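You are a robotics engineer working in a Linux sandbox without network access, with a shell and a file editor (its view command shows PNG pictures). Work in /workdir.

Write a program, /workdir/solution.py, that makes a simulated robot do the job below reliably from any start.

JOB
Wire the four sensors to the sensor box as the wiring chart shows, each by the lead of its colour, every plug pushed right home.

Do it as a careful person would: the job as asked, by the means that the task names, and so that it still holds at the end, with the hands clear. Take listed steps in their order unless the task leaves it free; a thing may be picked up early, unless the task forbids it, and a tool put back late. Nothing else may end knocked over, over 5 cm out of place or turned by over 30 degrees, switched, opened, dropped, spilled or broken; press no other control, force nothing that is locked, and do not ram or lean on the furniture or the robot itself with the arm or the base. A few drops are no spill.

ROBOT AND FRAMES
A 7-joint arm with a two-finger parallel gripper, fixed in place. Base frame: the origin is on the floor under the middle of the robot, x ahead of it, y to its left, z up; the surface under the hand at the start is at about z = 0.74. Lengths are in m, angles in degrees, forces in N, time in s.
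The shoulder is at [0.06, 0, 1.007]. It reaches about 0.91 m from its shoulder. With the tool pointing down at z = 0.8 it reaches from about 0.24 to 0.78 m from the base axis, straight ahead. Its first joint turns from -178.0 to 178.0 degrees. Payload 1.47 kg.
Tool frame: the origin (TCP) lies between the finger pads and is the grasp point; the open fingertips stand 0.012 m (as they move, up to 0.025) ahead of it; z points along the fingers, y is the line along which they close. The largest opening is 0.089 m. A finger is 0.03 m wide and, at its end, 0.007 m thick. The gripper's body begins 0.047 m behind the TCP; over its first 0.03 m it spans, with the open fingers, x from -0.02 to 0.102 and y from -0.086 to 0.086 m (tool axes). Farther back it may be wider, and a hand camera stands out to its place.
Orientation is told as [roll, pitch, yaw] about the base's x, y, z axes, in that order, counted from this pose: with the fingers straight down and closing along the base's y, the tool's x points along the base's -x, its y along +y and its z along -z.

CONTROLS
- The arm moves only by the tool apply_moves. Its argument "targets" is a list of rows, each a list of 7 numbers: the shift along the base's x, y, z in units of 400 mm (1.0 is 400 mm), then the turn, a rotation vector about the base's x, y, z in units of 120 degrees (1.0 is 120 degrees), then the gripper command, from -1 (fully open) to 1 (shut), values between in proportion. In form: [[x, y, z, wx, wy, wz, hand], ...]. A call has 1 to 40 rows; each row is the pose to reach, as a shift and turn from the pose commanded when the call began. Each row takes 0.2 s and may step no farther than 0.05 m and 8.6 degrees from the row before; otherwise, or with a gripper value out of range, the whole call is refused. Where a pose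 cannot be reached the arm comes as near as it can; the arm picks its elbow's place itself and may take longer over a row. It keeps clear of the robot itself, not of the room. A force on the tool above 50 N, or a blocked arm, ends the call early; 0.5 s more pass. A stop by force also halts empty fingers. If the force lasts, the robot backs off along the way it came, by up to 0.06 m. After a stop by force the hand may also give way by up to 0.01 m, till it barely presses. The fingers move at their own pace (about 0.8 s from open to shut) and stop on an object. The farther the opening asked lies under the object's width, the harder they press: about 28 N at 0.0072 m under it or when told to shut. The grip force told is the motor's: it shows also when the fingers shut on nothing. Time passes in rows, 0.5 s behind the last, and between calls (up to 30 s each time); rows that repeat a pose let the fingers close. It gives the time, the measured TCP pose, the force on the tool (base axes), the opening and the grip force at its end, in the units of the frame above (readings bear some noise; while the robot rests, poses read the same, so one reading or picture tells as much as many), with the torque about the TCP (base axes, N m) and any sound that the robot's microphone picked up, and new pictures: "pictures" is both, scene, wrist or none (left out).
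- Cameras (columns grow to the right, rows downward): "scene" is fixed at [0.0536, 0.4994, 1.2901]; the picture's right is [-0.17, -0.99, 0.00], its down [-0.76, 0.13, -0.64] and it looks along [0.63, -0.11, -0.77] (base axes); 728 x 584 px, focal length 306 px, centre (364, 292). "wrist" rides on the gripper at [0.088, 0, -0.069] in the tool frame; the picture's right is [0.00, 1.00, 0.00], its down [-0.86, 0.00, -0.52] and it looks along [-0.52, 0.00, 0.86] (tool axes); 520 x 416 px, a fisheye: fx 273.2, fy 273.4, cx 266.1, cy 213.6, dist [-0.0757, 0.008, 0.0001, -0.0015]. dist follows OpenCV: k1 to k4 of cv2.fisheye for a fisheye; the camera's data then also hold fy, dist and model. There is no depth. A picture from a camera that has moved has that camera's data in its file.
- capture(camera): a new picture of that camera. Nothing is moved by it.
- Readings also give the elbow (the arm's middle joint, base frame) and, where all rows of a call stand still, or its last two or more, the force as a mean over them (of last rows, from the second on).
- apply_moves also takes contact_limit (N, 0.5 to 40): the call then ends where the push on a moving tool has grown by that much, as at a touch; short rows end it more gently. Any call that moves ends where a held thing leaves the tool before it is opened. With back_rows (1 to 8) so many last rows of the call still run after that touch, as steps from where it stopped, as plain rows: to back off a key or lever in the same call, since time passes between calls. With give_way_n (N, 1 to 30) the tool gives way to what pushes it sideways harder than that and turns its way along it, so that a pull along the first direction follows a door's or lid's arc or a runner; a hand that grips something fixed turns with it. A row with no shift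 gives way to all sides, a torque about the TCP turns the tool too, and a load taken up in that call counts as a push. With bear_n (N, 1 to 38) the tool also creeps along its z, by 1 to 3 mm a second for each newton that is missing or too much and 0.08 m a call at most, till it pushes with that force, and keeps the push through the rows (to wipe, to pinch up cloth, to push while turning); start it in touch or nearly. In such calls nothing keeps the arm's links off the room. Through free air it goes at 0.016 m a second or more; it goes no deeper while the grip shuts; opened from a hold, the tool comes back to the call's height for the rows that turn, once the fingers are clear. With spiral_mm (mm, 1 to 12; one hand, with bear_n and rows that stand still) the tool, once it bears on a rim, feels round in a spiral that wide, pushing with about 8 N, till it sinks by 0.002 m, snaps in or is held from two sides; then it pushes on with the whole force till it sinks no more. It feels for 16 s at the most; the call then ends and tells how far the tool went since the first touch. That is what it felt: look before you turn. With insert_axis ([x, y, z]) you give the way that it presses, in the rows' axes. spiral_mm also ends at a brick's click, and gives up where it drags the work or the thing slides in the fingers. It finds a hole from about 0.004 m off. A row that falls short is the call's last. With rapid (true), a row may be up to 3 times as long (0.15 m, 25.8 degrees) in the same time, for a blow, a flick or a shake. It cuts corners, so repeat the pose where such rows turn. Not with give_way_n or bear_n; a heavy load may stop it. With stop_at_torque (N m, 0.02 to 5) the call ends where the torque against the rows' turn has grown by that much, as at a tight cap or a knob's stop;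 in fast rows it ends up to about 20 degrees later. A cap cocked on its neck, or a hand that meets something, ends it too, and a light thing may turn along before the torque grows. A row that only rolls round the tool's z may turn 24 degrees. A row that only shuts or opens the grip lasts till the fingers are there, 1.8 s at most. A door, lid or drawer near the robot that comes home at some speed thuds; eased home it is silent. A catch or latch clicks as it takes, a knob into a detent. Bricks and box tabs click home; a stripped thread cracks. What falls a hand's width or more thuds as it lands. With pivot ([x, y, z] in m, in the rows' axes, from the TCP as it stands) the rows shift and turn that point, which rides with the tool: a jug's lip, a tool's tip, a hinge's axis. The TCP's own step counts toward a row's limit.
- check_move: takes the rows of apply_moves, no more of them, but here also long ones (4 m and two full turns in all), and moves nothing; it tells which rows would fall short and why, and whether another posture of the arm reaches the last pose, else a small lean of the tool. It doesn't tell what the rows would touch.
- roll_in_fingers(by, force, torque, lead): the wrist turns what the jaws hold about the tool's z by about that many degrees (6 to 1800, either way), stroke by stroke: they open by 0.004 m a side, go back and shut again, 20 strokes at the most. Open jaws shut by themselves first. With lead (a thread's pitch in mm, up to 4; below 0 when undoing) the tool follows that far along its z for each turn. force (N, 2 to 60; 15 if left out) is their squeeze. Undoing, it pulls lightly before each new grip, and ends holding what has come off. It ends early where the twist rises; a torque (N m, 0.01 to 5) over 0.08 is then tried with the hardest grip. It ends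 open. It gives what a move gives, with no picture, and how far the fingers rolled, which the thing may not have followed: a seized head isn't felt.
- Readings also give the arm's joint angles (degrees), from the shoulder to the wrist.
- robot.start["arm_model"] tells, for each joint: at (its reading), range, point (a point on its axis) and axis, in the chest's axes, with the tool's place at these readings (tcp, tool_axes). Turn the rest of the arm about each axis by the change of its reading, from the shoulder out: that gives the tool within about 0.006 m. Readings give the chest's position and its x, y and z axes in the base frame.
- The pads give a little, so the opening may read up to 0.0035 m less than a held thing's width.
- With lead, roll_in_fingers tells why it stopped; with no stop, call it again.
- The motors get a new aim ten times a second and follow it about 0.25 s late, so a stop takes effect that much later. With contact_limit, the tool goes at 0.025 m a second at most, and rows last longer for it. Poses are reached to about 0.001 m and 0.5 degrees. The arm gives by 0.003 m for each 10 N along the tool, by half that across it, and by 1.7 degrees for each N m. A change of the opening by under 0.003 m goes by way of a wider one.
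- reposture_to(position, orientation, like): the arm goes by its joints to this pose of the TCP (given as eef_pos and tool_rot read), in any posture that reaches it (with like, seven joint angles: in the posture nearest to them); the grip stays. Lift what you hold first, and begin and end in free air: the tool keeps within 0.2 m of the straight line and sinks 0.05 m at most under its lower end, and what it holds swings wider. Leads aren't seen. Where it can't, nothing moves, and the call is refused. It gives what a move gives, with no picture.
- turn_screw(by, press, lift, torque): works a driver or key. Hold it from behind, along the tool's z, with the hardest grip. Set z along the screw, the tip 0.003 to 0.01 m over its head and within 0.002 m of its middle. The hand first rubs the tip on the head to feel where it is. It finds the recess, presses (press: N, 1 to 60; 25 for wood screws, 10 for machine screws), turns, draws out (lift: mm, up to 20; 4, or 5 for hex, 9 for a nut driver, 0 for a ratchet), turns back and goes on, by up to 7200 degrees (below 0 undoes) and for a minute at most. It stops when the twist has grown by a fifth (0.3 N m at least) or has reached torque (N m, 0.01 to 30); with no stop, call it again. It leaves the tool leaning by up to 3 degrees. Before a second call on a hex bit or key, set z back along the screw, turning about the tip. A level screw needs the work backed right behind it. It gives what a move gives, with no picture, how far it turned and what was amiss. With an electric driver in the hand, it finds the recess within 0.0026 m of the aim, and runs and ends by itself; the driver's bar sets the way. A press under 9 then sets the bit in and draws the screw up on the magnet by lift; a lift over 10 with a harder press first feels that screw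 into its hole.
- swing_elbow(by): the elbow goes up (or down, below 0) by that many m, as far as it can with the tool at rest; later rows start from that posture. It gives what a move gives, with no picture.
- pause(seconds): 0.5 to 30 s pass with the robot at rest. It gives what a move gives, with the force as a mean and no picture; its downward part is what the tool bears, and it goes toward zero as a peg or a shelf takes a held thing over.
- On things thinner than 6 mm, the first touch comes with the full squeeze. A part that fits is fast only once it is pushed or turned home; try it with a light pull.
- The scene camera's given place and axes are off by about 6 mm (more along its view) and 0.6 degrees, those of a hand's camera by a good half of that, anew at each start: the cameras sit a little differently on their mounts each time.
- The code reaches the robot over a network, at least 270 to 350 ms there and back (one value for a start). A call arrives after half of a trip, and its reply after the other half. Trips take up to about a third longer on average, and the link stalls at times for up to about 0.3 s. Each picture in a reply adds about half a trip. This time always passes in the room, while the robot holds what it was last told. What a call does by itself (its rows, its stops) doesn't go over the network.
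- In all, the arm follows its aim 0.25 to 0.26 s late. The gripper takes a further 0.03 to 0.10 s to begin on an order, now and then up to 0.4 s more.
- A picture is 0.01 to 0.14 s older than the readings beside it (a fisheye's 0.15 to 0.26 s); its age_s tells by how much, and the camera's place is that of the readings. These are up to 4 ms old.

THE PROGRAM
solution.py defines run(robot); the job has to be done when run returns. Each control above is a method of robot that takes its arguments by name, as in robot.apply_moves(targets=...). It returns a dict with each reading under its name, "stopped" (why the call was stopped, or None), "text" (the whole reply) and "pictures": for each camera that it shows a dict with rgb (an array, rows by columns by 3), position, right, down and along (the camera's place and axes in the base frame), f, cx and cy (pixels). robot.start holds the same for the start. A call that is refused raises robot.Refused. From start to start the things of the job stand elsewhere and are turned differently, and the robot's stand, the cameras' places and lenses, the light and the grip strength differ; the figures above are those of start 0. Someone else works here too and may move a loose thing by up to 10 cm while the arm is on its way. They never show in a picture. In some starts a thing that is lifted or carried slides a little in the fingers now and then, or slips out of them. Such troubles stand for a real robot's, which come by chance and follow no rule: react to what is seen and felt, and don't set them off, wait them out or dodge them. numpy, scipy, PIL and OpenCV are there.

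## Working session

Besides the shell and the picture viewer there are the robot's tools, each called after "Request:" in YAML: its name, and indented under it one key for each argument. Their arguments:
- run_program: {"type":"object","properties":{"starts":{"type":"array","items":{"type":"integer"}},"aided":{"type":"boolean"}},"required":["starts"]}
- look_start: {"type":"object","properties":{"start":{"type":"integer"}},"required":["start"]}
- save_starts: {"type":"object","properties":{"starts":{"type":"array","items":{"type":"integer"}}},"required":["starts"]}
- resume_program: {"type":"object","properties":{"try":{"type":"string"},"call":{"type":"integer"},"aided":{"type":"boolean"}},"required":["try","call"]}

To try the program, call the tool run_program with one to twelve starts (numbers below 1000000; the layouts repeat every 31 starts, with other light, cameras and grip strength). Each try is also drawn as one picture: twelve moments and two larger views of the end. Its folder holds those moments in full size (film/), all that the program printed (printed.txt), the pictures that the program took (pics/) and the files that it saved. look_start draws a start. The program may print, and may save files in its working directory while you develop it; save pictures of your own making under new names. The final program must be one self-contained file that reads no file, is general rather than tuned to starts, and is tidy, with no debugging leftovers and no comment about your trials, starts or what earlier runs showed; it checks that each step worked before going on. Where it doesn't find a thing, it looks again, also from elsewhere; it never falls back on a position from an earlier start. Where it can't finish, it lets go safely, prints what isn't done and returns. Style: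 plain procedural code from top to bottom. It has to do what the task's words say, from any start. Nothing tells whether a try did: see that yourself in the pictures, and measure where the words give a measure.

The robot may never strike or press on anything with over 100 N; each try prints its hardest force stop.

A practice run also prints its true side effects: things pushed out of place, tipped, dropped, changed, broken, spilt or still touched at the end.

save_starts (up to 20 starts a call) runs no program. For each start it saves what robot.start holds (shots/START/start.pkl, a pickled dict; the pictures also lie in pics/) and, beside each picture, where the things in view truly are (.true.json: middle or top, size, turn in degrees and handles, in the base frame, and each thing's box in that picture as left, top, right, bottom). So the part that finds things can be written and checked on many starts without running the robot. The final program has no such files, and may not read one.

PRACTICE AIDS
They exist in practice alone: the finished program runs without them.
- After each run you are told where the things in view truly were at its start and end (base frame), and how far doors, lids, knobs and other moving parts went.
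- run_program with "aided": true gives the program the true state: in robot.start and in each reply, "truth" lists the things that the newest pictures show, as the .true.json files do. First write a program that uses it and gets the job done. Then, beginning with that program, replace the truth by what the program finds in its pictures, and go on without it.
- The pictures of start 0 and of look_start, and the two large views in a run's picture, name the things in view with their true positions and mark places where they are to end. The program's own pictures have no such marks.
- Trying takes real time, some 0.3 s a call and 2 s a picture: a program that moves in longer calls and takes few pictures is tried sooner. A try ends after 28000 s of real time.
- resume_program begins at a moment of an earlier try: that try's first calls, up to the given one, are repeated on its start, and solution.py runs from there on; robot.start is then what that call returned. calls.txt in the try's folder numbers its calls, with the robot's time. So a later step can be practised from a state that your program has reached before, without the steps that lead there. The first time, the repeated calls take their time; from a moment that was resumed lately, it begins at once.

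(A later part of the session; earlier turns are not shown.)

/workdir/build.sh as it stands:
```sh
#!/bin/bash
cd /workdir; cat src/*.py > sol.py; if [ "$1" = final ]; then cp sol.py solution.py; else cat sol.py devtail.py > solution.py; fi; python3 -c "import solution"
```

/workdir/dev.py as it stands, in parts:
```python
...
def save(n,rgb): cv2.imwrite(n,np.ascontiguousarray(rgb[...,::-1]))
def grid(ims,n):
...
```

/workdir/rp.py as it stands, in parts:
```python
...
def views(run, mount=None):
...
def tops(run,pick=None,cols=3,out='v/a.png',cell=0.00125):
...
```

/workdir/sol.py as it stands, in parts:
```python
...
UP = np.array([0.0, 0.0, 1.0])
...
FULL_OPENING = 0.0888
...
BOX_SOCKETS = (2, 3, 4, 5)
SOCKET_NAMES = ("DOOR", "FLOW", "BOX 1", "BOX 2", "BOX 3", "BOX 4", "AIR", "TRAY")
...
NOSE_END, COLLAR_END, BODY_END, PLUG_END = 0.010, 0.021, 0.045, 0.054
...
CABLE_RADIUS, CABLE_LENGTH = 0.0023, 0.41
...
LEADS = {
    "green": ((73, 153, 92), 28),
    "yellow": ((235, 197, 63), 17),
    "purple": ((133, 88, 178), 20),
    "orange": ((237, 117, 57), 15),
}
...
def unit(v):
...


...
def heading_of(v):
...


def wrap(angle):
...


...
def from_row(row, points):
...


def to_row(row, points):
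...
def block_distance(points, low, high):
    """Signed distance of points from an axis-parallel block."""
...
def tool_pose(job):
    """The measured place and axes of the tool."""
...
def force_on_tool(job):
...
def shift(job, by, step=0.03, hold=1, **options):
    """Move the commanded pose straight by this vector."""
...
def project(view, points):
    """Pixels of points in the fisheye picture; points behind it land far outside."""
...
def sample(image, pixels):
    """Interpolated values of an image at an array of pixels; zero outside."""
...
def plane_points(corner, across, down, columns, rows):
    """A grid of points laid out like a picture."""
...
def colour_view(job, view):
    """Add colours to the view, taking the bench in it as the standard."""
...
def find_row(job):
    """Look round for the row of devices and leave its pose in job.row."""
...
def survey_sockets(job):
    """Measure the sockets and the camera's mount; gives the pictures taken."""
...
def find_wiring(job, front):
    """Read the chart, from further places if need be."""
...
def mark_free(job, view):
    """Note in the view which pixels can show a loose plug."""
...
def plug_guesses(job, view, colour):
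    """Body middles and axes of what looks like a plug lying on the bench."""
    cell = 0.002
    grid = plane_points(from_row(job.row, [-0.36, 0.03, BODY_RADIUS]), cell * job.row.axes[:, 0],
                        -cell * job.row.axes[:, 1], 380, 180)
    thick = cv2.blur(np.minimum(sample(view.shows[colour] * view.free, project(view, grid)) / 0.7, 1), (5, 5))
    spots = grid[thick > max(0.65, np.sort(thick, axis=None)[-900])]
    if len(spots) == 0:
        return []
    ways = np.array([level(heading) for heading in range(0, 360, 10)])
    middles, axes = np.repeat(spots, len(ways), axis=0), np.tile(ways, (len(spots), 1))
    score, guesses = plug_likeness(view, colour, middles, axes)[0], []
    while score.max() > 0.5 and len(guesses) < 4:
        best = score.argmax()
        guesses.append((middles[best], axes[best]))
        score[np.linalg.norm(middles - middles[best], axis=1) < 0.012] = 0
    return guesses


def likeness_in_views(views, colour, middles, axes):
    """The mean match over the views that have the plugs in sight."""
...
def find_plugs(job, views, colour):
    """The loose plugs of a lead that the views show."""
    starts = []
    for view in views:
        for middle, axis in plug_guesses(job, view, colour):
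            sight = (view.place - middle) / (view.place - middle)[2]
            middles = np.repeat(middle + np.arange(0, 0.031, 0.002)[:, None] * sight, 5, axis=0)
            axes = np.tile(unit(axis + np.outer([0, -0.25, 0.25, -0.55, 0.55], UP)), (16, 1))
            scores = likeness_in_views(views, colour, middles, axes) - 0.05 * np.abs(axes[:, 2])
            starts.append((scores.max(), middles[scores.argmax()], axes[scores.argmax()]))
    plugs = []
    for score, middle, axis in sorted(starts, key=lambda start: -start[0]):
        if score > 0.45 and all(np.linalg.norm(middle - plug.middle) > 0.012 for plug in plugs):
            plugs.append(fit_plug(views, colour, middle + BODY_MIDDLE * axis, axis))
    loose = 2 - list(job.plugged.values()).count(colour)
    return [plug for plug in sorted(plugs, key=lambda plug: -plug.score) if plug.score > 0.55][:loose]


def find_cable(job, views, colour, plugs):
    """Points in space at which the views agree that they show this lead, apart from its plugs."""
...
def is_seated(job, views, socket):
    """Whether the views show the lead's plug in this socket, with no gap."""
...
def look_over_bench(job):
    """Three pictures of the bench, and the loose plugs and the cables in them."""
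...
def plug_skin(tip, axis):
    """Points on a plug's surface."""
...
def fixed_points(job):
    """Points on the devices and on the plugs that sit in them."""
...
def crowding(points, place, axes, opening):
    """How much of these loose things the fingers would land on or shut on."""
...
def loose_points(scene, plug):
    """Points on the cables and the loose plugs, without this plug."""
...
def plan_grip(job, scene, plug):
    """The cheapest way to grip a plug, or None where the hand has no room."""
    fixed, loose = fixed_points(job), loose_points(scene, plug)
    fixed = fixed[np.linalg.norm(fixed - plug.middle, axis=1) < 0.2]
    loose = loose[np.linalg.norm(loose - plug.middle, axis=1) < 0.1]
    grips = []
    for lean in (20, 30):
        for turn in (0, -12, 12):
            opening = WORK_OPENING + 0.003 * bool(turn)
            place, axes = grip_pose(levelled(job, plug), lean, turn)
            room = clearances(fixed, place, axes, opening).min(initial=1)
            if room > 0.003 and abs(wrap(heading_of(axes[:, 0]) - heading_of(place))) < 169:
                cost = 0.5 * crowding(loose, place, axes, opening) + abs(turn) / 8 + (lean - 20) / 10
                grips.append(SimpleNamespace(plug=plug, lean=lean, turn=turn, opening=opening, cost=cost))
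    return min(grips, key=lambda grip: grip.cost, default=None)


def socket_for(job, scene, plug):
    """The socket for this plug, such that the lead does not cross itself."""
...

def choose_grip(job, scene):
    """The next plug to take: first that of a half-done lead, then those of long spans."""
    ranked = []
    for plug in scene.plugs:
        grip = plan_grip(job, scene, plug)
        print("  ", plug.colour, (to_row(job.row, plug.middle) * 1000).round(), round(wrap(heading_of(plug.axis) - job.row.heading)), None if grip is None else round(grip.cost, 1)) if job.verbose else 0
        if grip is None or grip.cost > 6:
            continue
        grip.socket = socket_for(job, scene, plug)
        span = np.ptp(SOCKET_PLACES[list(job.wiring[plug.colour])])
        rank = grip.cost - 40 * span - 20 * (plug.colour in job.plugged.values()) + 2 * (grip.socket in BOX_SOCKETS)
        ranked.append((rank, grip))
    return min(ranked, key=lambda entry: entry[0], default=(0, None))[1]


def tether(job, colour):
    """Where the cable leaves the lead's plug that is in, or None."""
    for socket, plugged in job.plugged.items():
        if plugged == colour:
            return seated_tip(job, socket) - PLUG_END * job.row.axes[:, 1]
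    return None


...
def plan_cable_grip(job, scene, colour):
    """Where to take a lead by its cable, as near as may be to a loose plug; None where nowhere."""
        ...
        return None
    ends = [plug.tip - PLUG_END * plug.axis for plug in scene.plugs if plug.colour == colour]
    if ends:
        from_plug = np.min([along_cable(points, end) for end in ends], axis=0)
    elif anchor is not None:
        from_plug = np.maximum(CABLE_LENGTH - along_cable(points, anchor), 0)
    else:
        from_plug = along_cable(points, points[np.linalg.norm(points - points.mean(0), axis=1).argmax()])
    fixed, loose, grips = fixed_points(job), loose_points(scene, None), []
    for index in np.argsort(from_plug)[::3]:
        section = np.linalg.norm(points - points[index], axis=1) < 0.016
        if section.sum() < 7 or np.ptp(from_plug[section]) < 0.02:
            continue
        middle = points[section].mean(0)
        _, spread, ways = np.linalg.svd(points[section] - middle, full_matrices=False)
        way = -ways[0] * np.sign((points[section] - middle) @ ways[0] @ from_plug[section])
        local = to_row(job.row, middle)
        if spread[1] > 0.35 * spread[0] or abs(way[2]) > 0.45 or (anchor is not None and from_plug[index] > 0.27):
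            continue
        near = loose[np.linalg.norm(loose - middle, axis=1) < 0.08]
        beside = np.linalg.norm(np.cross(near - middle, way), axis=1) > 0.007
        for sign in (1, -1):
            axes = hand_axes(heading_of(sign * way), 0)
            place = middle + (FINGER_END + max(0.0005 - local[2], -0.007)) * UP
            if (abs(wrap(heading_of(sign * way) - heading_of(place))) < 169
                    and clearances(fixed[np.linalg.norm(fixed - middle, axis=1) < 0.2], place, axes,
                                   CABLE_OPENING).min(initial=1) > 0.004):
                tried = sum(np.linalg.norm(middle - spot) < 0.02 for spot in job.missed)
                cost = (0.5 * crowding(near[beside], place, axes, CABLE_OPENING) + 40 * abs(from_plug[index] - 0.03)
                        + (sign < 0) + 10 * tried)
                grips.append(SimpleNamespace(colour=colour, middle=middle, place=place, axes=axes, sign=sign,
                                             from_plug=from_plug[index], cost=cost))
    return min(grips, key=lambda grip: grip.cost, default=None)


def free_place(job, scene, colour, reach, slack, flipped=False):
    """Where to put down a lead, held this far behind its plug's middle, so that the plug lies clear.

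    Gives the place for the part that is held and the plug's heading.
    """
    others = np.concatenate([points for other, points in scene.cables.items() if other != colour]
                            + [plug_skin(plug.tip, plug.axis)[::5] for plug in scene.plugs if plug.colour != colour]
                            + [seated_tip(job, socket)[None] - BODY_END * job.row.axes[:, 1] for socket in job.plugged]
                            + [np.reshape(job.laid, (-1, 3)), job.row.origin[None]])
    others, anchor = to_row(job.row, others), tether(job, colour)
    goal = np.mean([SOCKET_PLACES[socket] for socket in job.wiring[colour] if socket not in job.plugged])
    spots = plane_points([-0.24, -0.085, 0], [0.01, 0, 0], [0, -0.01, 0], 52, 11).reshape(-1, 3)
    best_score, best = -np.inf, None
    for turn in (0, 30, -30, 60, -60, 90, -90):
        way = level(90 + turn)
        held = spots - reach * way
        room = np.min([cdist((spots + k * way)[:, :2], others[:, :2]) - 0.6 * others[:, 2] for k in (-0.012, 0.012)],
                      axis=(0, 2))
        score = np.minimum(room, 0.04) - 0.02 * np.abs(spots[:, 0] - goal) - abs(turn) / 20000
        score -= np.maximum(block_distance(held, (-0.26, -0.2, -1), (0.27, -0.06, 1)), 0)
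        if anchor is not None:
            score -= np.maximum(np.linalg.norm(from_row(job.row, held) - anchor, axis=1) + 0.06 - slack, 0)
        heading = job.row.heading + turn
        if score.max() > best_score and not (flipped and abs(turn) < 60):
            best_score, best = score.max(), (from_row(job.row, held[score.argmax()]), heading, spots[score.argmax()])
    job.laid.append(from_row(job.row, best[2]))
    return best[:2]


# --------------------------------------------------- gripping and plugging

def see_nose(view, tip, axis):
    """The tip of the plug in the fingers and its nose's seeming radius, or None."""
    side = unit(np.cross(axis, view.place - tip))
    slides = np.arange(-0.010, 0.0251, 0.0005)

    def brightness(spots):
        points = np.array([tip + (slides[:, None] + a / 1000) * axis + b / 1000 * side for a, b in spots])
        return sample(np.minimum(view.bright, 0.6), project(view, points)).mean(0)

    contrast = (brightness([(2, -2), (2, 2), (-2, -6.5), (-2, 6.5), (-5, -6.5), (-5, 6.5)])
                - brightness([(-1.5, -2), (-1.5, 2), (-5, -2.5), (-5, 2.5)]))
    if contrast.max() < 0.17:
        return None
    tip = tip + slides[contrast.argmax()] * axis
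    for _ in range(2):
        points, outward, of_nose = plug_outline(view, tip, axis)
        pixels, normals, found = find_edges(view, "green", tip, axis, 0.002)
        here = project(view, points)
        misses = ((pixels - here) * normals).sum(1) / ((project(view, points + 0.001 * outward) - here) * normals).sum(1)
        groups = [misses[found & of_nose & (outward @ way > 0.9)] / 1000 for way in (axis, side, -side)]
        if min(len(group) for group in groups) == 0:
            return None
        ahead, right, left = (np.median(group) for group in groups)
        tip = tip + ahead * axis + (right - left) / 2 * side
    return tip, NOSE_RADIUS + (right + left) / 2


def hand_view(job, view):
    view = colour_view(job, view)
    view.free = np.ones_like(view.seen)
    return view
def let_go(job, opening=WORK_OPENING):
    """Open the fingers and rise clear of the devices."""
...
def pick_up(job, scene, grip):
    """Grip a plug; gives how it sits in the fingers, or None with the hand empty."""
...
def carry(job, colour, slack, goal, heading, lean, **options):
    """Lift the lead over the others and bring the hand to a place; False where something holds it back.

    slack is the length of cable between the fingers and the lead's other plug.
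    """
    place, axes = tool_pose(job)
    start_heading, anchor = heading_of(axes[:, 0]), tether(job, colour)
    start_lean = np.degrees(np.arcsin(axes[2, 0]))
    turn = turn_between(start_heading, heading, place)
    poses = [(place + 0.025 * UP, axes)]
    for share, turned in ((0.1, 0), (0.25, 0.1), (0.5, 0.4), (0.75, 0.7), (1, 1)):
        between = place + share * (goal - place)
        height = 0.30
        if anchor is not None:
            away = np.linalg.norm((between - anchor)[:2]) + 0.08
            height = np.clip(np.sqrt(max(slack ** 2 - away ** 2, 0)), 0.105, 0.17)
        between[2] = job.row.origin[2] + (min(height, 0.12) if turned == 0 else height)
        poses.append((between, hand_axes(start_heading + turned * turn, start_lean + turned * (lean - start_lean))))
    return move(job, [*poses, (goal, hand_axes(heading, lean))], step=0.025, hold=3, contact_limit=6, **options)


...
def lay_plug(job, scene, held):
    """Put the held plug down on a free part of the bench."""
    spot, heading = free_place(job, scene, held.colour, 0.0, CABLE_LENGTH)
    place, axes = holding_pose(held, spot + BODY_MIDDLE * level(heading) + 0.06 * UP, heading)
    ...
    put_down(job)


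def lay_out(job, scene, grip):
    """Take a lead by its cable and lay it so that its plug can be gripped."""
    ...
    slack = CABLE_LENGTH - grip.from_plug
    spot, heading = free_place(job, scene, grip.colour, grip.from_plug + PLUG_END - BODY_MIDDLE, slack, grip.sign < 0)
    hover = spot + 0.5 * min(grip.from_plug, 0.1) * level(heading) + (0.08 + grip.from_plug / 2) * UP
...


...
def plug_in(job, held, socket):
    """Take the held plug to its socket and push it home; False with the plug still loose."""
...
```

View /workdir/v/a.png

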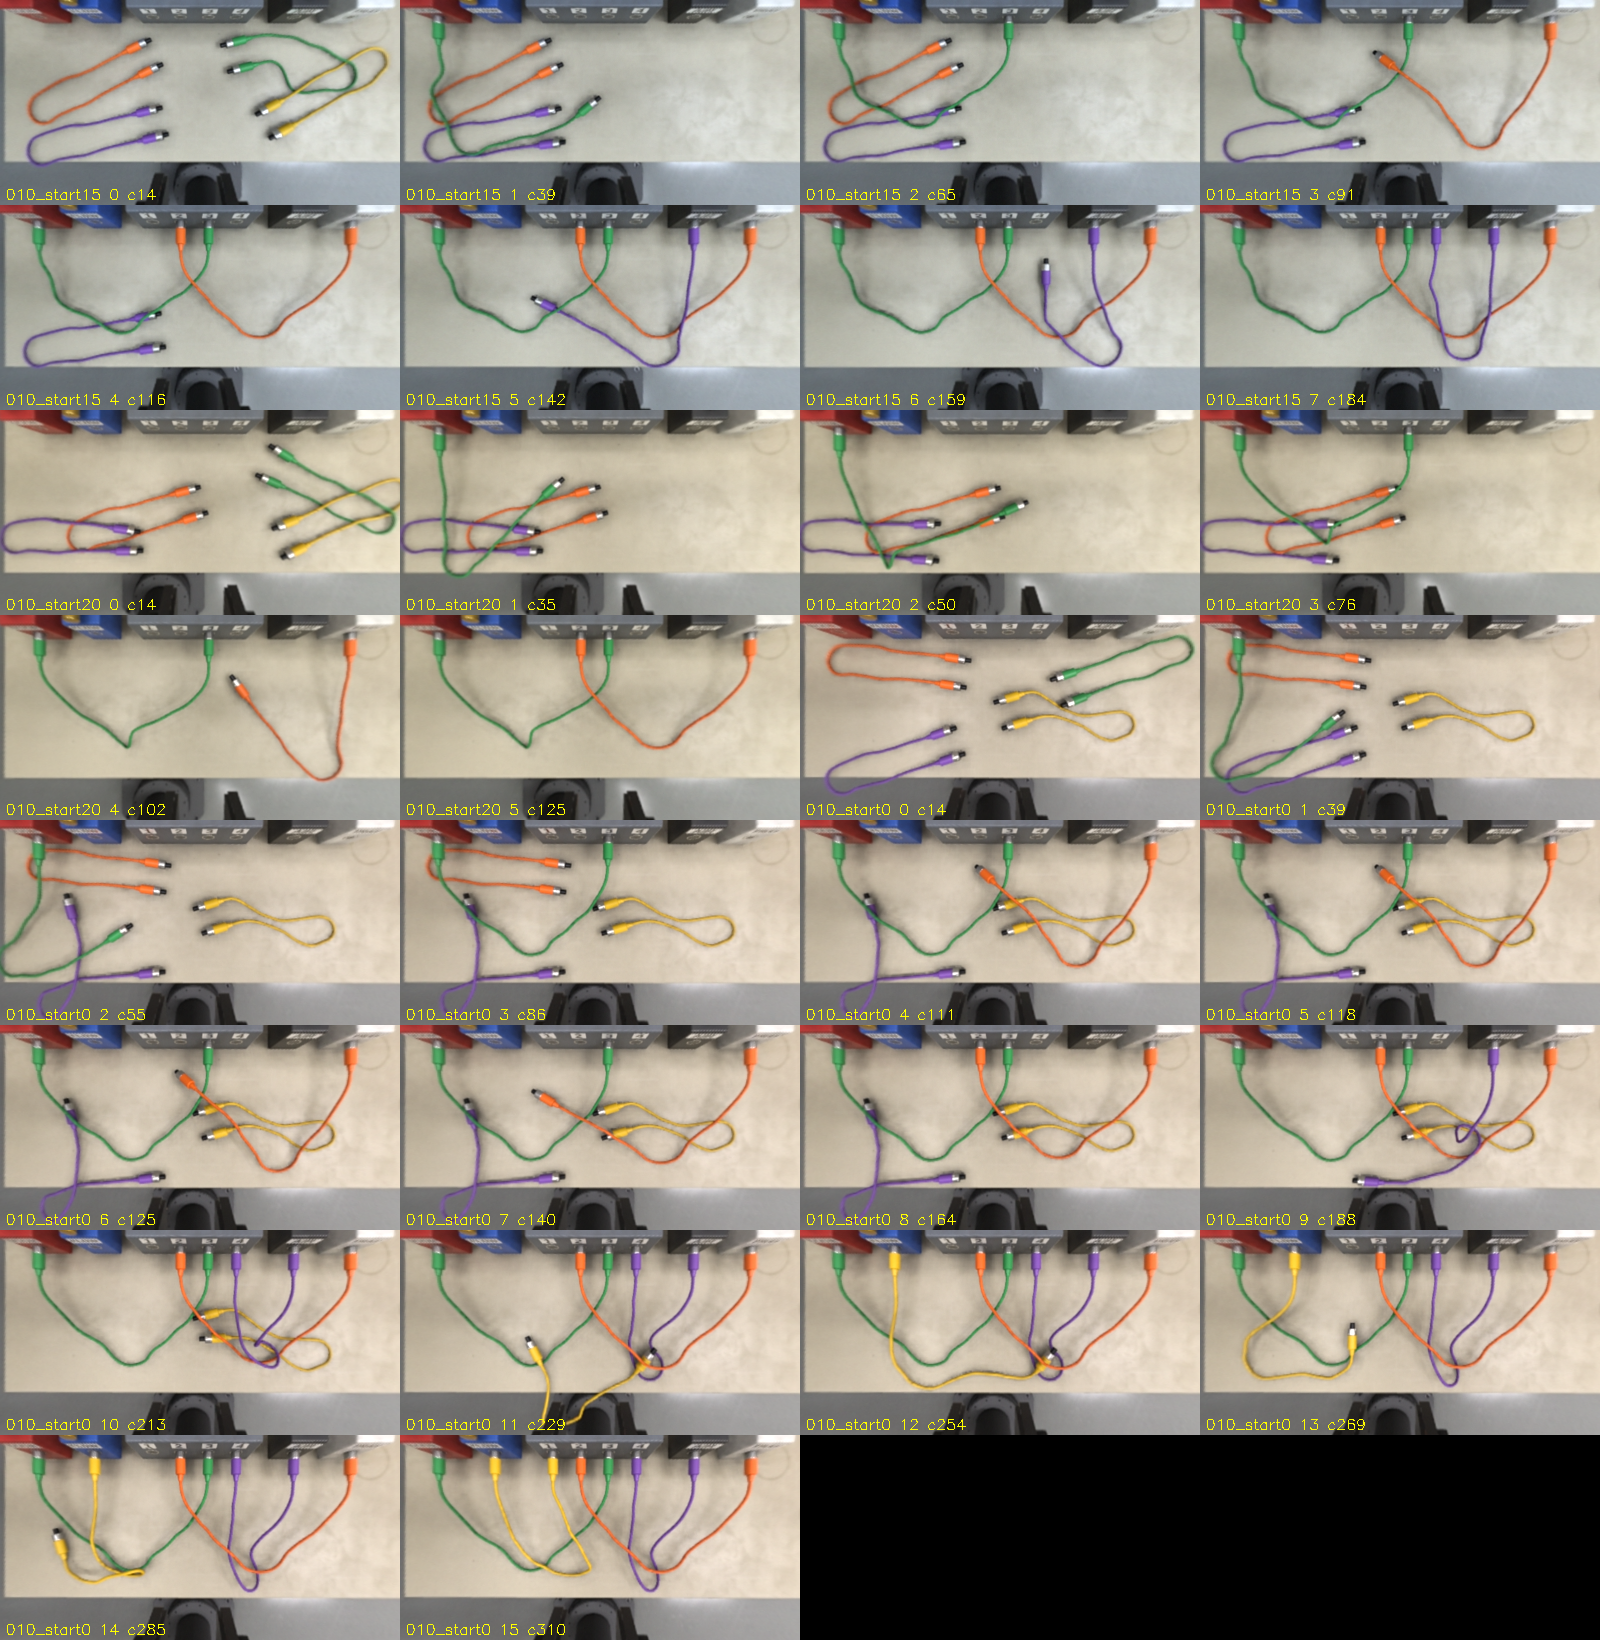

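```bash
cd /workdir && sed -n 17,26p runs/010_start0/calls.txt | cut -c1-150; cp solution.py /tmp/sol_keep.py; cat sol.py > solution.py; cat >> solution.py <<'EOF'

def run(robot):
    job = SimpleNamespace(robot=robot, reading=robot.start, opening=0.0, snapped=False)
    for h in (0.06,0.06,0.06,0.06,0.06,0.06,0.06):
        shift(job, h*UP, step=0.01, hold=5, pictures="scene")
        print(force_on_tool(job))
EOF
```

```text
17 54.4 s apply_moves
18 56.2 s apply_moves
19 58.5 s apply_moves
20 60.8 s apply_moves
21 93.5 s apply_moves
22 97.4 s apply_moves
23 98.8 s apply_moves
24 100.1 s apply_moves
25 101.5 s apply_moves
26 102.9 s apply_moves
```

Request:
resume_program:
  try: "010_start0"
  call: 20

```text
start 0: the program ran to its end; ended at 82 s after 7 calls; force stops 0; side effects: st green lead a is still touched; picture: runs/011_start0/film.png
truly, at the start (base frame, m): green lead middle [0.638, 0.274, 0.743]; green plug middle [0.515, 0.307, 0.747], turned -114.0 degrees; green plug middle [0.532, 0.349, 0.747], turned 65.0 degrees; yellow lead middle [0.503, 0.276, 0.743]; yellow plug middle [0.416, 0.348, 0.747], turned -121.0 degrees; yellow plug middle [0.438, 0.389, 0.747], turned 63.0 degrees; purple lead middle [0.193, 0.463, 0.743]; purple plug middle [0.295, 0.386, 0.747], turned -116.0 degrees; purple plug middle [0.315, 0.427, 0.747], turned -116.0 degrees; orange lead middle [0.324, 0.586, 0.743]; orange plug middle [0.383, 0.473, 0.747], turned -152.0 degrees; orange plug middle [0.421, 0.5, 0.747], turned -145.0 degrees
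truly, at the end (base frame, m): green lead middle [0.578, 0.282, 0.948]; green plug middle [0.515, 0.307, 1.112], turned -155.0 degrees; green plug middle [0.517, 0.356, 0.762], turned -140.0 degrees; yellow lead middle [0.503, 0.276, 0.743]; yellow plug middle [0.416, 0.348, 0.747], turned -125.0 degrees; yellow plug middle [0.439, 0.389, 0.748], turned 63.0 degrees; purple lead middle [0.193, 0.463, 0.743]; purple plug middle [0.295, 0.386, 0.747], turned -116.0 degrees; purple plug middle [0.315, 0.427, 0.747], turned -116.0 degrees; orange lead middle [0.324, 0.586, 0.743]; orange plug middle [0.383, 0.473, 0.747], turned -152.0 degrees; orange plug middle [0.421, 0.5, 0.747], turned -145.0 degrees
truly, parts that move: brown mailer left inner wall turns from 90 (shut) to 0 (open) degrees: -0 at the start, -0 to -0 on the way, -0 at the end; brown mailer left wall top turns from 90 (shut) to 0 (open) degrees: -0 at the start, -0 to -0 on the way, -0 at the end
[ 0.06 -0.05  0.22]
[-0.27 -0.04  0.01]
[-0.1  -0.18 -0.26]
[-0.3   0.02 -0.18]
[ 0.1   0.16 -0.3 ]
[-0.28 -0.33 -0.34]
[0.5 0.3 0.1]
```

```bash
cd /workdir && ls runs/011_start0 runs/011_start0/pics | head -30; python3 -c "
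import cv2,glob,numpy as np
from dev import grid
ims=[cv2.resize(cv2.imread(p)[60:420,330:728],None,fx=1,fy=1) for p in sorted(glob.glob('runs/011_start0/pics/*scene.png'))[-8:]]
cv2.imwrite('v/a.png',grid(ims,4))"
```

```text
runs/011_start0:
calls.txt
film
film.png
pics
printed.txt
solution.py

runs/011_start0/pics:
030_wrist.json
030_wrist.png
031_scene.json
031_scene.png
032_scene.json
032_scene.png
033_scene.json
033_scene.png
034_scene.json
034_scene.png
035_scene.json
035_scene.png
036_scene.json
036_scene.png
037_scene.json
037_scene.png
```

View /workdir/v/a.png

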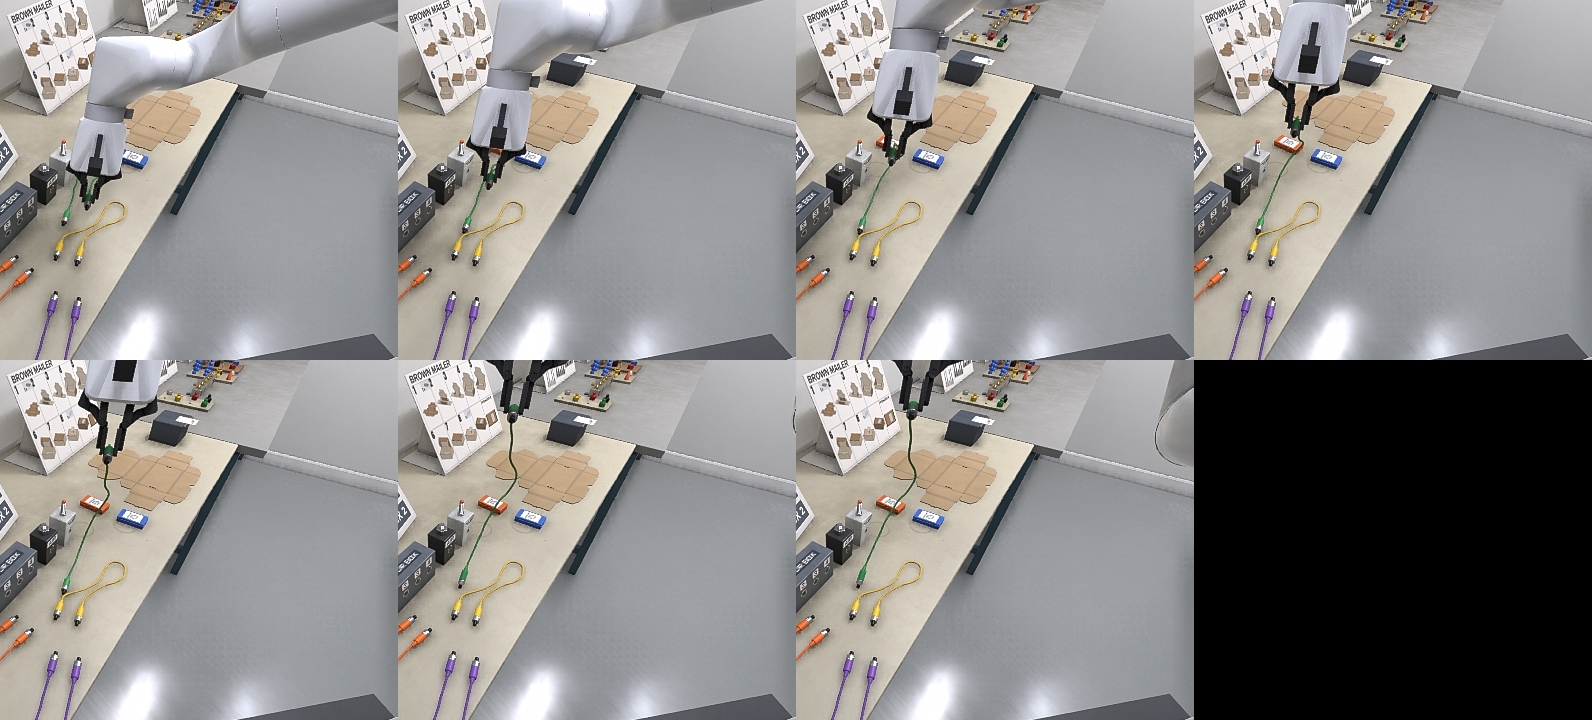

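```bash
cd /workdir && cat >> rp.py <<'EOF'
WIRING={'green': (0, 4), 'yellow': (1, 2), 'purple': (6, 5), 'orange': (7, 3)}
OWNER={s:c for c,ss in WIRING.items() for s in ss}
def scenes(run,pick=None):
    V,sv=views(run); row=sv['row']; n=-1
    for i,v in enumerate(V):
        if np.linalg.norm(sol.to_row(row,v.given_place)-[0,-0.08,0.32])<0.01:
            n+=1
            if pick is not None and n not in pick: continue
            job=SimpleNamespace(row=row,bench_rgb=None,sockets=sv['sockets'],plugged=dict(OWNER),seat={},missed=[],laid=[],wiring=WIRING,verbose=False,fails={})
            vs=[sol.colour_view(job,w) for w in V[i-1:i+2]]
            job.plugged={s:c for s,c in OWNER.items() if sol.is_seated(job,vs,s)}
            vs=[sol.mark_free(job,w) for w in vs]
            plugs=[p for c in sol.LEADS for p in sol.find_plugs(job,vs,c)]
            yield n,job,SimpleNamespace(views=vs,plugs=plugs,cables={c:sol.find_cable(job,vs,c,plugs) for c in sol.LEADS})
def desc(job,p): return f"{p.colour} {(sol.to_row(job.row,p.middle)*1000).round()} h{round(sol.wrap(sol.heading_of(p.axis)-job.row.heading))} p{round(np.degrees(np.arcsin(p.axis[2])))} sc{p.score:.2f}"
EOF
sed -i 's/-cell \* job.row.axes\[:, 1\], 380, 180)/-cell * job.row.axes[:, 1], 350, 180)/' src/50_plugs.py; ./build.sh
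cat > t.py <<'EOF'
from rp import *
from sol import *
for run,pick in (('010_start0',(1,4,10,12,13)),('010_start15',(3,5)),('010_start20',(1,)),('010_start10',(3,7,9))):
    for n,job,sc in scenes(run,pick):
        print(run,n,sorted(job.plugged))
        for p in sc.plugs:
            g=plan_grip(job,sc,p)
            if p.colour in job.plugged.values() or g is None or g.cost>0 or p.score<0.8: print('   ',desc(job,p),None if g is None else (round(g.cost,1),g.lean,g.turn))
EOF
python3 t.py;  python3 -c "
from rp import *
tops('010_start10',cols=4,cell=0.0017)"
```

```text
010_start0 1 [0]
    green [-110. -143.    8.] h-51 p-2 sc0.93 (8.1, 20, 0)
    purple [ -94. -160.    9.] h-70 p-5 sc0.93 (6.0, 20, 0)
    orange [-72. -33.   8.] h-98 p-2 sc0.93 None
010_start0 4 [0, 4, 7]
    yellow [  44. -142.    8.] h107 p-2 sc0.91 (23.3, 20, 0)
    yellow [  29. -101.    8.] h106 p-3 sc0.79 (56.0, 20, -12)
    orange [-11. -57.  20.] h46 p-31 sc0.57 (2.6, 30, -12)
010_start0 10 [0, 3, 4, 5, 6, 7]
    yellow [  41. -143.    8.] h92 p-2 sc0.74 (39.8, 20, -12)
    yellow [  29. -102.    8.] h104 p-2 sc0.74 (7.7, 30, 0)
010_start0 12 [0, 1, 3, 4, 5, 6, 7]
    yellow [  81. -185.   12.] h-36 p8 sc0.76 (48.2, 30, 0)
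010_start0 13 [0, 1, 3, 4, 5, 6, 7]
    yellow [ -70. -150.    9.] h1 p-5 sc0.93 (10.6, 30, -12)
010_start15 3 [0, 4, 7]
    purple [ -89. -150.    8.] h-78 p-2 sc0.63 (21.8, 30, 12)
    orange [-11. -67.  24.] h52 p-26 sc0.66 (1.0, 30, 0)
010_start15 5 [0, 3, 4, 6, 7]
    purple [ -77. -131.    7.] h63 p-2 sc0.71 (21.3, 20, 0)
010_start20 1 [0]
    green [-77. -97.   8.] h-47 p-5 sc0.89 (13.6, 30, 0)
    purple [-120. -198.    9.] h-91 p-7 sc0.92 (7.4, 30, 0)
    purple [-124. -162.    7.] h-98 p-1 sc0.89 (16.2, 20, 0)
010_start10 3 [0, 1, 4]
    yellow [ -24. -122.    9.] h-44 p-6 sc0.60 (22.7, 30, -12)
    orange [-132.  -87.    6.] h-111 p0 sc0.93 (35.6, 20, 0)
    orange [-116.  -44.    6.] h-111 p-1 sc0.92 None
010_start10 7 [0, 1, 2, 4, 5, 6]
    orange [ -12. -124.    7.] h-69 p0 sc0.81 (26.2, 20, 0)
    orange [-77. -39.   6.] h-55 p0 sc0.71 None
010_start10 9 [0, 1, 2, 4, 5, 6, 7]
    orange [ -57. -127.   26.] h-83 p7 sc0.57 (4.3, 30, 0)
```

View /workdir/v/a.png

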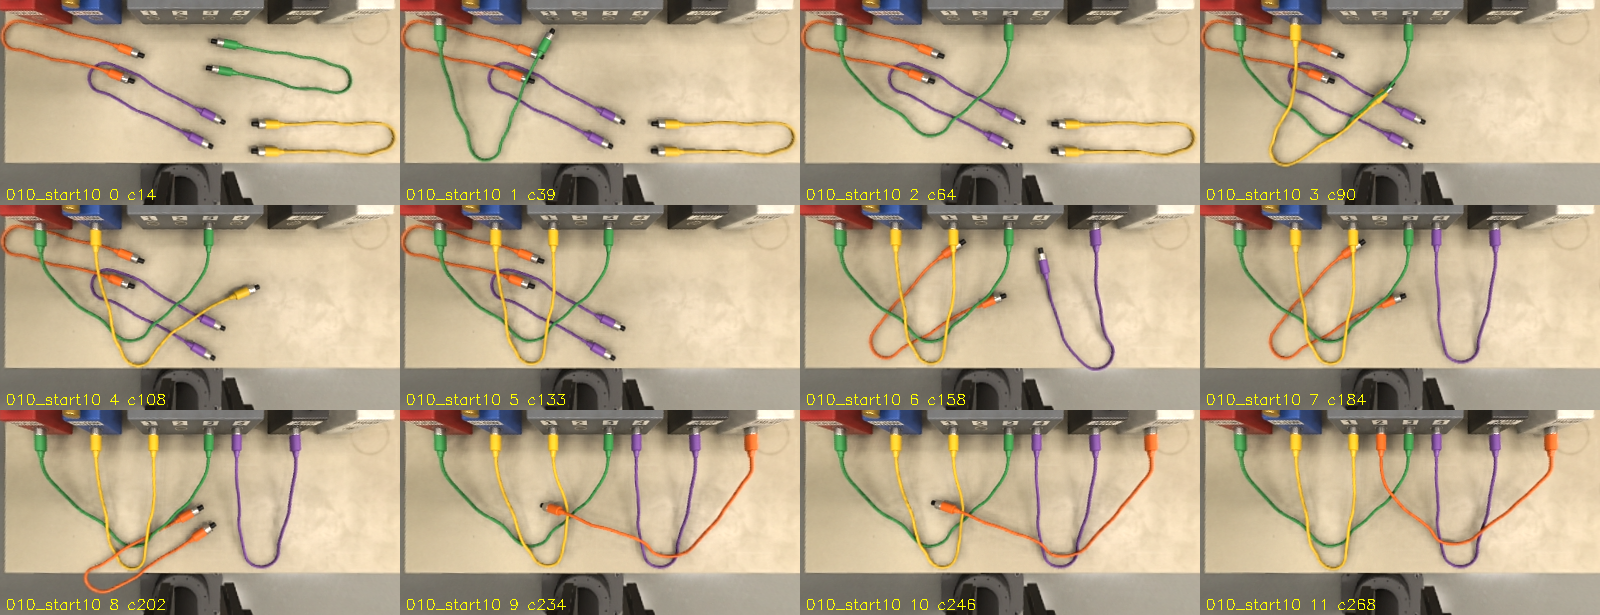

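```bash
cd /workdir && python3 - <<'EOF'
s=open('src/50_plugs.py').read()
a=s.index('    starts = []\n'); b=s.index('    plugs = []\n')
s=s[:a]+'''    height, slide, turn, slope = (values.reshape(-1, 1) for values in np.meshgrid(
        np.arange(0, 0.04, 0.0025), (-0.003, 0, 0.003), (0, -15, 15, 165, 180, 195), (0, -0.25, 0.25, -0.55, 0.55, -0.95)))
    starts = []
    for view in views:
        for middle, axis in plug_guesses(job, view, colour):
            middles = middle + height * (view.place - middle) / (view.place - middle)[2] + slide * axis
            axes = unit(np.cos(np.radians(turn)) * axis + np.sin(np.radians(turn)) * np.cross(UP, axis) + slope * UP)
            scores = likeness_in_views(views, colour, middles, axes) - 0.03 * np.abs(axes[:, 2])
            starts.append((scores.max(), middles[scores.argmax()], axes[scores.argmax()]))
'''+s[b:]
s=s.replace("while score.max() > 0.5 and","while score.max() > 0.42 and")
open('src/50_plugs.py','w').write(s)

s=open('src/60_plan.py').read()
a=s.index('def choose_grip'); b=s.index('def tether')
s=s[:a]+s[b:]
s=s.replace('''    fixed, loose, grips = fixed_points(job), loose_points(scene, None), []
''','''    fixed, grips = fixed_points(job), []
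    loose = np.concatenate([plug_skin(plug.tip, plug.axis) for plug in scene.plugs]
                           + [cable for other, cable in scene.cables.items() if other != colour])
''')
s=s.replace('''        near = loose[np.linalg.norm(loose - middle, axis=1) < 0.08]
        beside = np.linalg.norm(np.cross(near - middle, way), axis=1) > 0.007
''','''        near = np.concatenate([loose, points[np.linalg.norm(np.cross(points - middle, way), axis=1) > 0.007]])
        near = near[np.linalg.norm(near - middle, axis=1) < 0.08]
''').replace("crowding(near[beside],","crowding(near,")
s=s.replace('''def free_place(job, scene, colour, reach, slack, flipped=False):''','''def free_place(job, scene, colour, reach, slack, heading, flipped=False):''')
s=s.replace('''        score = np.minimum(room, 0.04) - 0.02 * np.abs(spots[:, 0] - goal) - abs(turn) / 20000
''','''        score = np.minimum(room, 0.035) - 0.02 * np.abs(spots[:, 0] - goal)
        score -= (abs(turn) + abs(wrap(job.row.heading + turn - heading))) / 20000
''')
s=s.replace('''+ 0.06 - slack, 0)
        heading = job.row.heading + turn
        if score.max() > best_score and not (flipped and abs(turn) < 60):
            best_score, best = score.max(), (from_row(job.row, held[score.argmax()]), heading, spots[score.argmax()])
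    job.laid.append(from_row(job.row, best[2]))
    return best[:2]
''','''+ 0.06 - slack, 0)
        else:
            score -= np.maximum(block_distance(spots - 0.23 * way, (-0.31, -0.22, -1), (0.32, 0, 1)), 0)
        if score.max() > best_score and not (flipped and abs(turn) < 60):
            best_score, best = score.max(), (spots[score.argmax()], held[score.argmax()], turn)
    job.laid.append(from_row(job.row, best[0]))
    return from_row(job.row, best[1]), job.row.heading + best[2]


def lead_points(scene, colour):
    """Points along a lead's cable and its loose plugs."""
    backs = np.arange(0.002, PLUG_END, 0.003)[:, None]
    return np.concatenate([scene.cables[colour]]
                          + [plug.tip - backs * plug.axis for plug in scene.plugs if plug.colour == colour])


def lies_on(upper, lower):
    """By how much the first lead is above the second where they meet."""
    above, below = np.nonzero(cdist(upper[:, :2], lower[:, :2]) < 0.008)
    return np.clip(upper[above, 2] - lower[below, 2], -0.005, 0.005).sum() / (len(above) + 10)


def choose_grip(job, scene):
    """The next grip, on a plug or else on a cable.

    A half-done lead comes first, then those that could be pushed over the bench's edge. A lead
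    waits while a loose one lies on it, which would be lifted with it.
    """
    ranked = []
    for colour in LEADS:
        done, points = list(job.plugged.values()).count(colour), lead_points(scene, colour)
        if done == 2 or len(points) == 0:
            continue
        rank = 1.5 * job.setbacks[colour]
        rank -= 12 if done else 10 * np.clip((-0.08 - to_row(job.row, points)[:, 1].mean()) / 0.08, 0, 1)
        rank += 30 * any(lies_on(lead_points(scene, other), points) > 0.0008
                         for other in LEADS if other != colour and other not in job.plugged.values())
        grips = [grip for plug in scene.plugs if plug.colour == colour
                 for grip in [plan_grip(job, scene, plug)] if grip is not None and grip.cost < 6]
        for grip in grips:
            grip.socket = socket_for(job, scene, grip.plug)
            ranked.append((rank + 0.5 * grip.cost + 3 * (grip.socket in BOX_SOCKETS and not done), grip))
        cable = None if grips else plan_cable_grip(job, scene, colour)
        if cable is not None:
            ranked.append((rank + 8 + 0.3 * cable.cost, cable))
    return min(ranked, key=lambda entry: entry[0], default=(0, None))[1]
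''')
s=s.replace("grips.append(SimpleNamespace(plug=plug, lean","grips.append(SimpleNamespace(colour=plug.colour, plug=plug, lean").replace("SimpleNamespace(colour=colour, middle=middle, place","SimpleNamespace(colour=colour, plug=None, middle=middle, place")
open('src/60_plan.py','w').write(s)

s=open('src/70_act.py').read()
s=s.replace("free_place(job, scene, held.colour, 0.0, CABLE_LENGTH)","free_place(job, scene, held.colour, 0.0, CABLE_LENGTH, heading_of(tool_pose(job)[1][:, 0]))")
s=s.replace("slack, grip.sign < 0)","slack,\n                               heading_of(grip.sign * grip.axes[:, 0]), grip.sign < 0)")
s=s.replace('''        between = place + share * (goal - place)
        height = 0.30
''','''        between = place + job.row.axes @ ((goal - place) @ job.row.axes * [share, min(2 * share, 1), 0])
        height = 0.21
''')
open('src/70_act.py','w').write(s)
EOF
cat > src/90_run.py <<'EOF'


def run(robot):
    job = SimpleNamespace(robot=robot, reading=robot.start, opening=FULL_OPENING, snapped=False, mount=np.zeros(6),
                          plugged={}, missed=[], laid=[], verbose=False, seat={}, setbacks=dict.fromkeys(LEADS, 0))
    find_row(job)
    views = survey_sockets(job)
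    job.robot.saved = dict(row=job.row, mount=job.mount, sockets=job.sockets)
    job.wiring = find_wiring(job, views[0])
    for _ in range(24):
        scene = look_over_bench(job)
        if len(job.plugged) == 8:
            break
        grip = choose_grip(job, scene)
        if grip is None:
            break
        if grip.plug is None:
            print(_, "cable", grip.colour, (to_row(job.row, grip.middle) * 1000).round(), round(grip.from_plug, 3), grip.sign, round(grip.cost, 1))
            lay_out(job, scene, grip)
            continue
        print(_, grip.plug.colour, SOCKET_NAMES[grip.socket], (to_row(job.row, grip.plug.middle) * 1000).round(), round(wrap(heading_of(grip.plug.axis) - job.row.heading)), round(grip.cost, 1), grip.lean, grip.turn)
        held = pick_up(job, scene, grip)
        if held is not None and plug_in(job, held, grip.socket):
            job.plugged[grip.socket] = held.colour
            let_go(job)
            continue
        job.setbacks[grip.colour] += 1
        if held is None:
            print("   not picked")
        elif job.reading["gripper_width"] > 0.003:
            lay_plug(job, scene, held)
        else:
            let_go(job)
    print(len(job.plugged), [float(x[0]) for x in job.seat.values()], min(x[1] for x in job.seat.values()))
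EOF
./build.sh; sed -i 's/fails={}/setbacks=dict.fromkeys(sol.LEADS,0)/' rp.py
cat > t.py <<'EOF'
from rp import *
from sol import *
import time
for run,pick in (('010_start0',(0,4,)),('010_start15',(0,3)),('010_start20',(0,1)),('010_start10',(0,9))):
    t=time.time()
    for n,job,sc in scenes(run,pick):
        print(run,n,round(time.time()-t,1),[(a,b,round(1000*x,1)) for a in LEADS for b in LEADS if a!=b for x in [float(lies_on(lead_points(sc,a),lead_points(sc,b)))] if x>0])
        for p in sc.plugs:
            if p.score<0.8: print('   ',desc(job,p))
        g=choose_grip(job,sc); print('  ->',g.colour,g.plug and desc(job,g.plug)); t=time.time()
EOF
python3 t.py
```

```text
010_start0 0 4.7 []
  -> purple purple [ -81. -205.    8.] h-71 p-4 sc0.93
010_start0 4 3.5 [('green', 'purple', 3.6), ('orange', 'green', 2.3), ('orange', 'yellow', 4.8)]
    orange [-10. -56.  18.] h55 p-20 sc0.71
  -> orange orange [-10. -56.  18.] h55 p-20 sc0.71
010_start15 0 4.2 [('green', 'yellow', 0.3)]
  -> purple purple [ -76. -195.    7.] h-76 p-2 sc0.91
010_start15 3 2.4 [('green', 'purple', 0.8), ('orange', 'green', 3.2)]
    orange [-11. -67.  24.] h52 p-26 sc0.66
  -> orange orange [-11. -67.  24.] h52 p-26 sc0.66
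010_start20 0 3.9 [('yellow', 'green', 1.0), ('purple', 'orange', 2.3)]
  -> purple purple [-120. -198.    8.] h-90 p-6 sc0.93
010_start20 1 2.4 [('green', 'purple', 3.5), ('green', 'orange', 3.7), ('purple', 'orange', 2.5)]
  -> green None
010_start10 0 3.6 [('orange', 'purple', 1.0)]
  -> yellow None
010_start10 9 1.9 [('yellow', 'green', 1.5), ('orange', 'green', 4.5), ('orange', 'yellow', 0.9), ('orange', 'purple', 3.8)]
  -> orange None
```

```bash
cd /workdir && cat > t.py <<'EOF'
from rp import *
from sol import *
ims=[]
for run,pick,c0 in (('010_start15',0,(0.23,-0.10)),('010_start10',0,(0.14,-0.19)),('010_start10',9,(-0.07,-0.12))):
    for n,job,sc in scenes(run,(pick,)):
        for p in sc.plugs:
            g=plan_grip(job,sc,p); print(run,desc(job,p),g and g.cost)
        for v in sc.views:
            g=plane_points(from_row(job.row,[c0[0]-0.08,c0[1]+0.06,0.004]),0.0004*job.row.axes[:,0],-0.0004*job.row.axes[:,1],400,300)
            ims.append(sample(v.rgb,project(v,g)).astype(np.uint8))
        im=np.full((300,400,3),255,np.uint8)
        for c,P in sc.cables.items():
            for p in to_row(job.row,P):
                q=(int((p[0]-c0[0]+0.08)/0.0004),int((c0[1]+0.06-p[1])/0.0004)); cv2.putText(im,str(int(round(p[2]*500))),q,0,0.3,LEADS[c][0],1)
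        ims.append(im)
save('v/a.png',grid(ims,4))
EOF
python3 t.py
```

```text
010_start15 green [ 87. -74.   8.] h104 p-2 sc0.93 18.931775485528142
010_start15 green [ 88. -74.   9.] h103 p-4 sc0.93 18.207282615933856
010_start15 yellow [ 132. -139.    8.] h119 p-2 sc0.93 0.0
010_start15 yellow [ 155. -179.    7.] h119 p-2 sc0.92 0.0
010_start15 purple [ -86. -150.    8.] h-76 p-4 sc0.92 0.0
010_start15 purple [ -76. -195.    7.] h-76 p-2 sc0.91 0.0
010_start15 orange [-83. -83.   7.] h-63 p-2 sc0.90 0.0
010_start15 orange [-103.  -41.    7.] h-63 p-1 sc0.89 None
010_start10 green [ 61. -35.   7.] h79 p-1 sc0.93 None
010_start10 green [ 61. -35.   7.] h79 p0 sc0.92 None
010_start10 yellow [ 129. -215.    9.] h89 p-3 sc0.92 17.08801968552671
010_start10 yellow [ 129. -215.    8.] h89 p-2 sc0.92 17.2791528693706
010_start10 purple [  22. -153.    8.] h-117 p-3 sc0.89 0.0
010_start10 purple [   1. -194.    8.] h-117 p-4 sc0.87 0.0
010_start10 orange [-132.  -87.    7.] h-111 p-1 sc0.94 20.137341415000503
010_start10 orange [-132.  -87.    6.] h-111 p0 sc0.93 20.921492706900928
```

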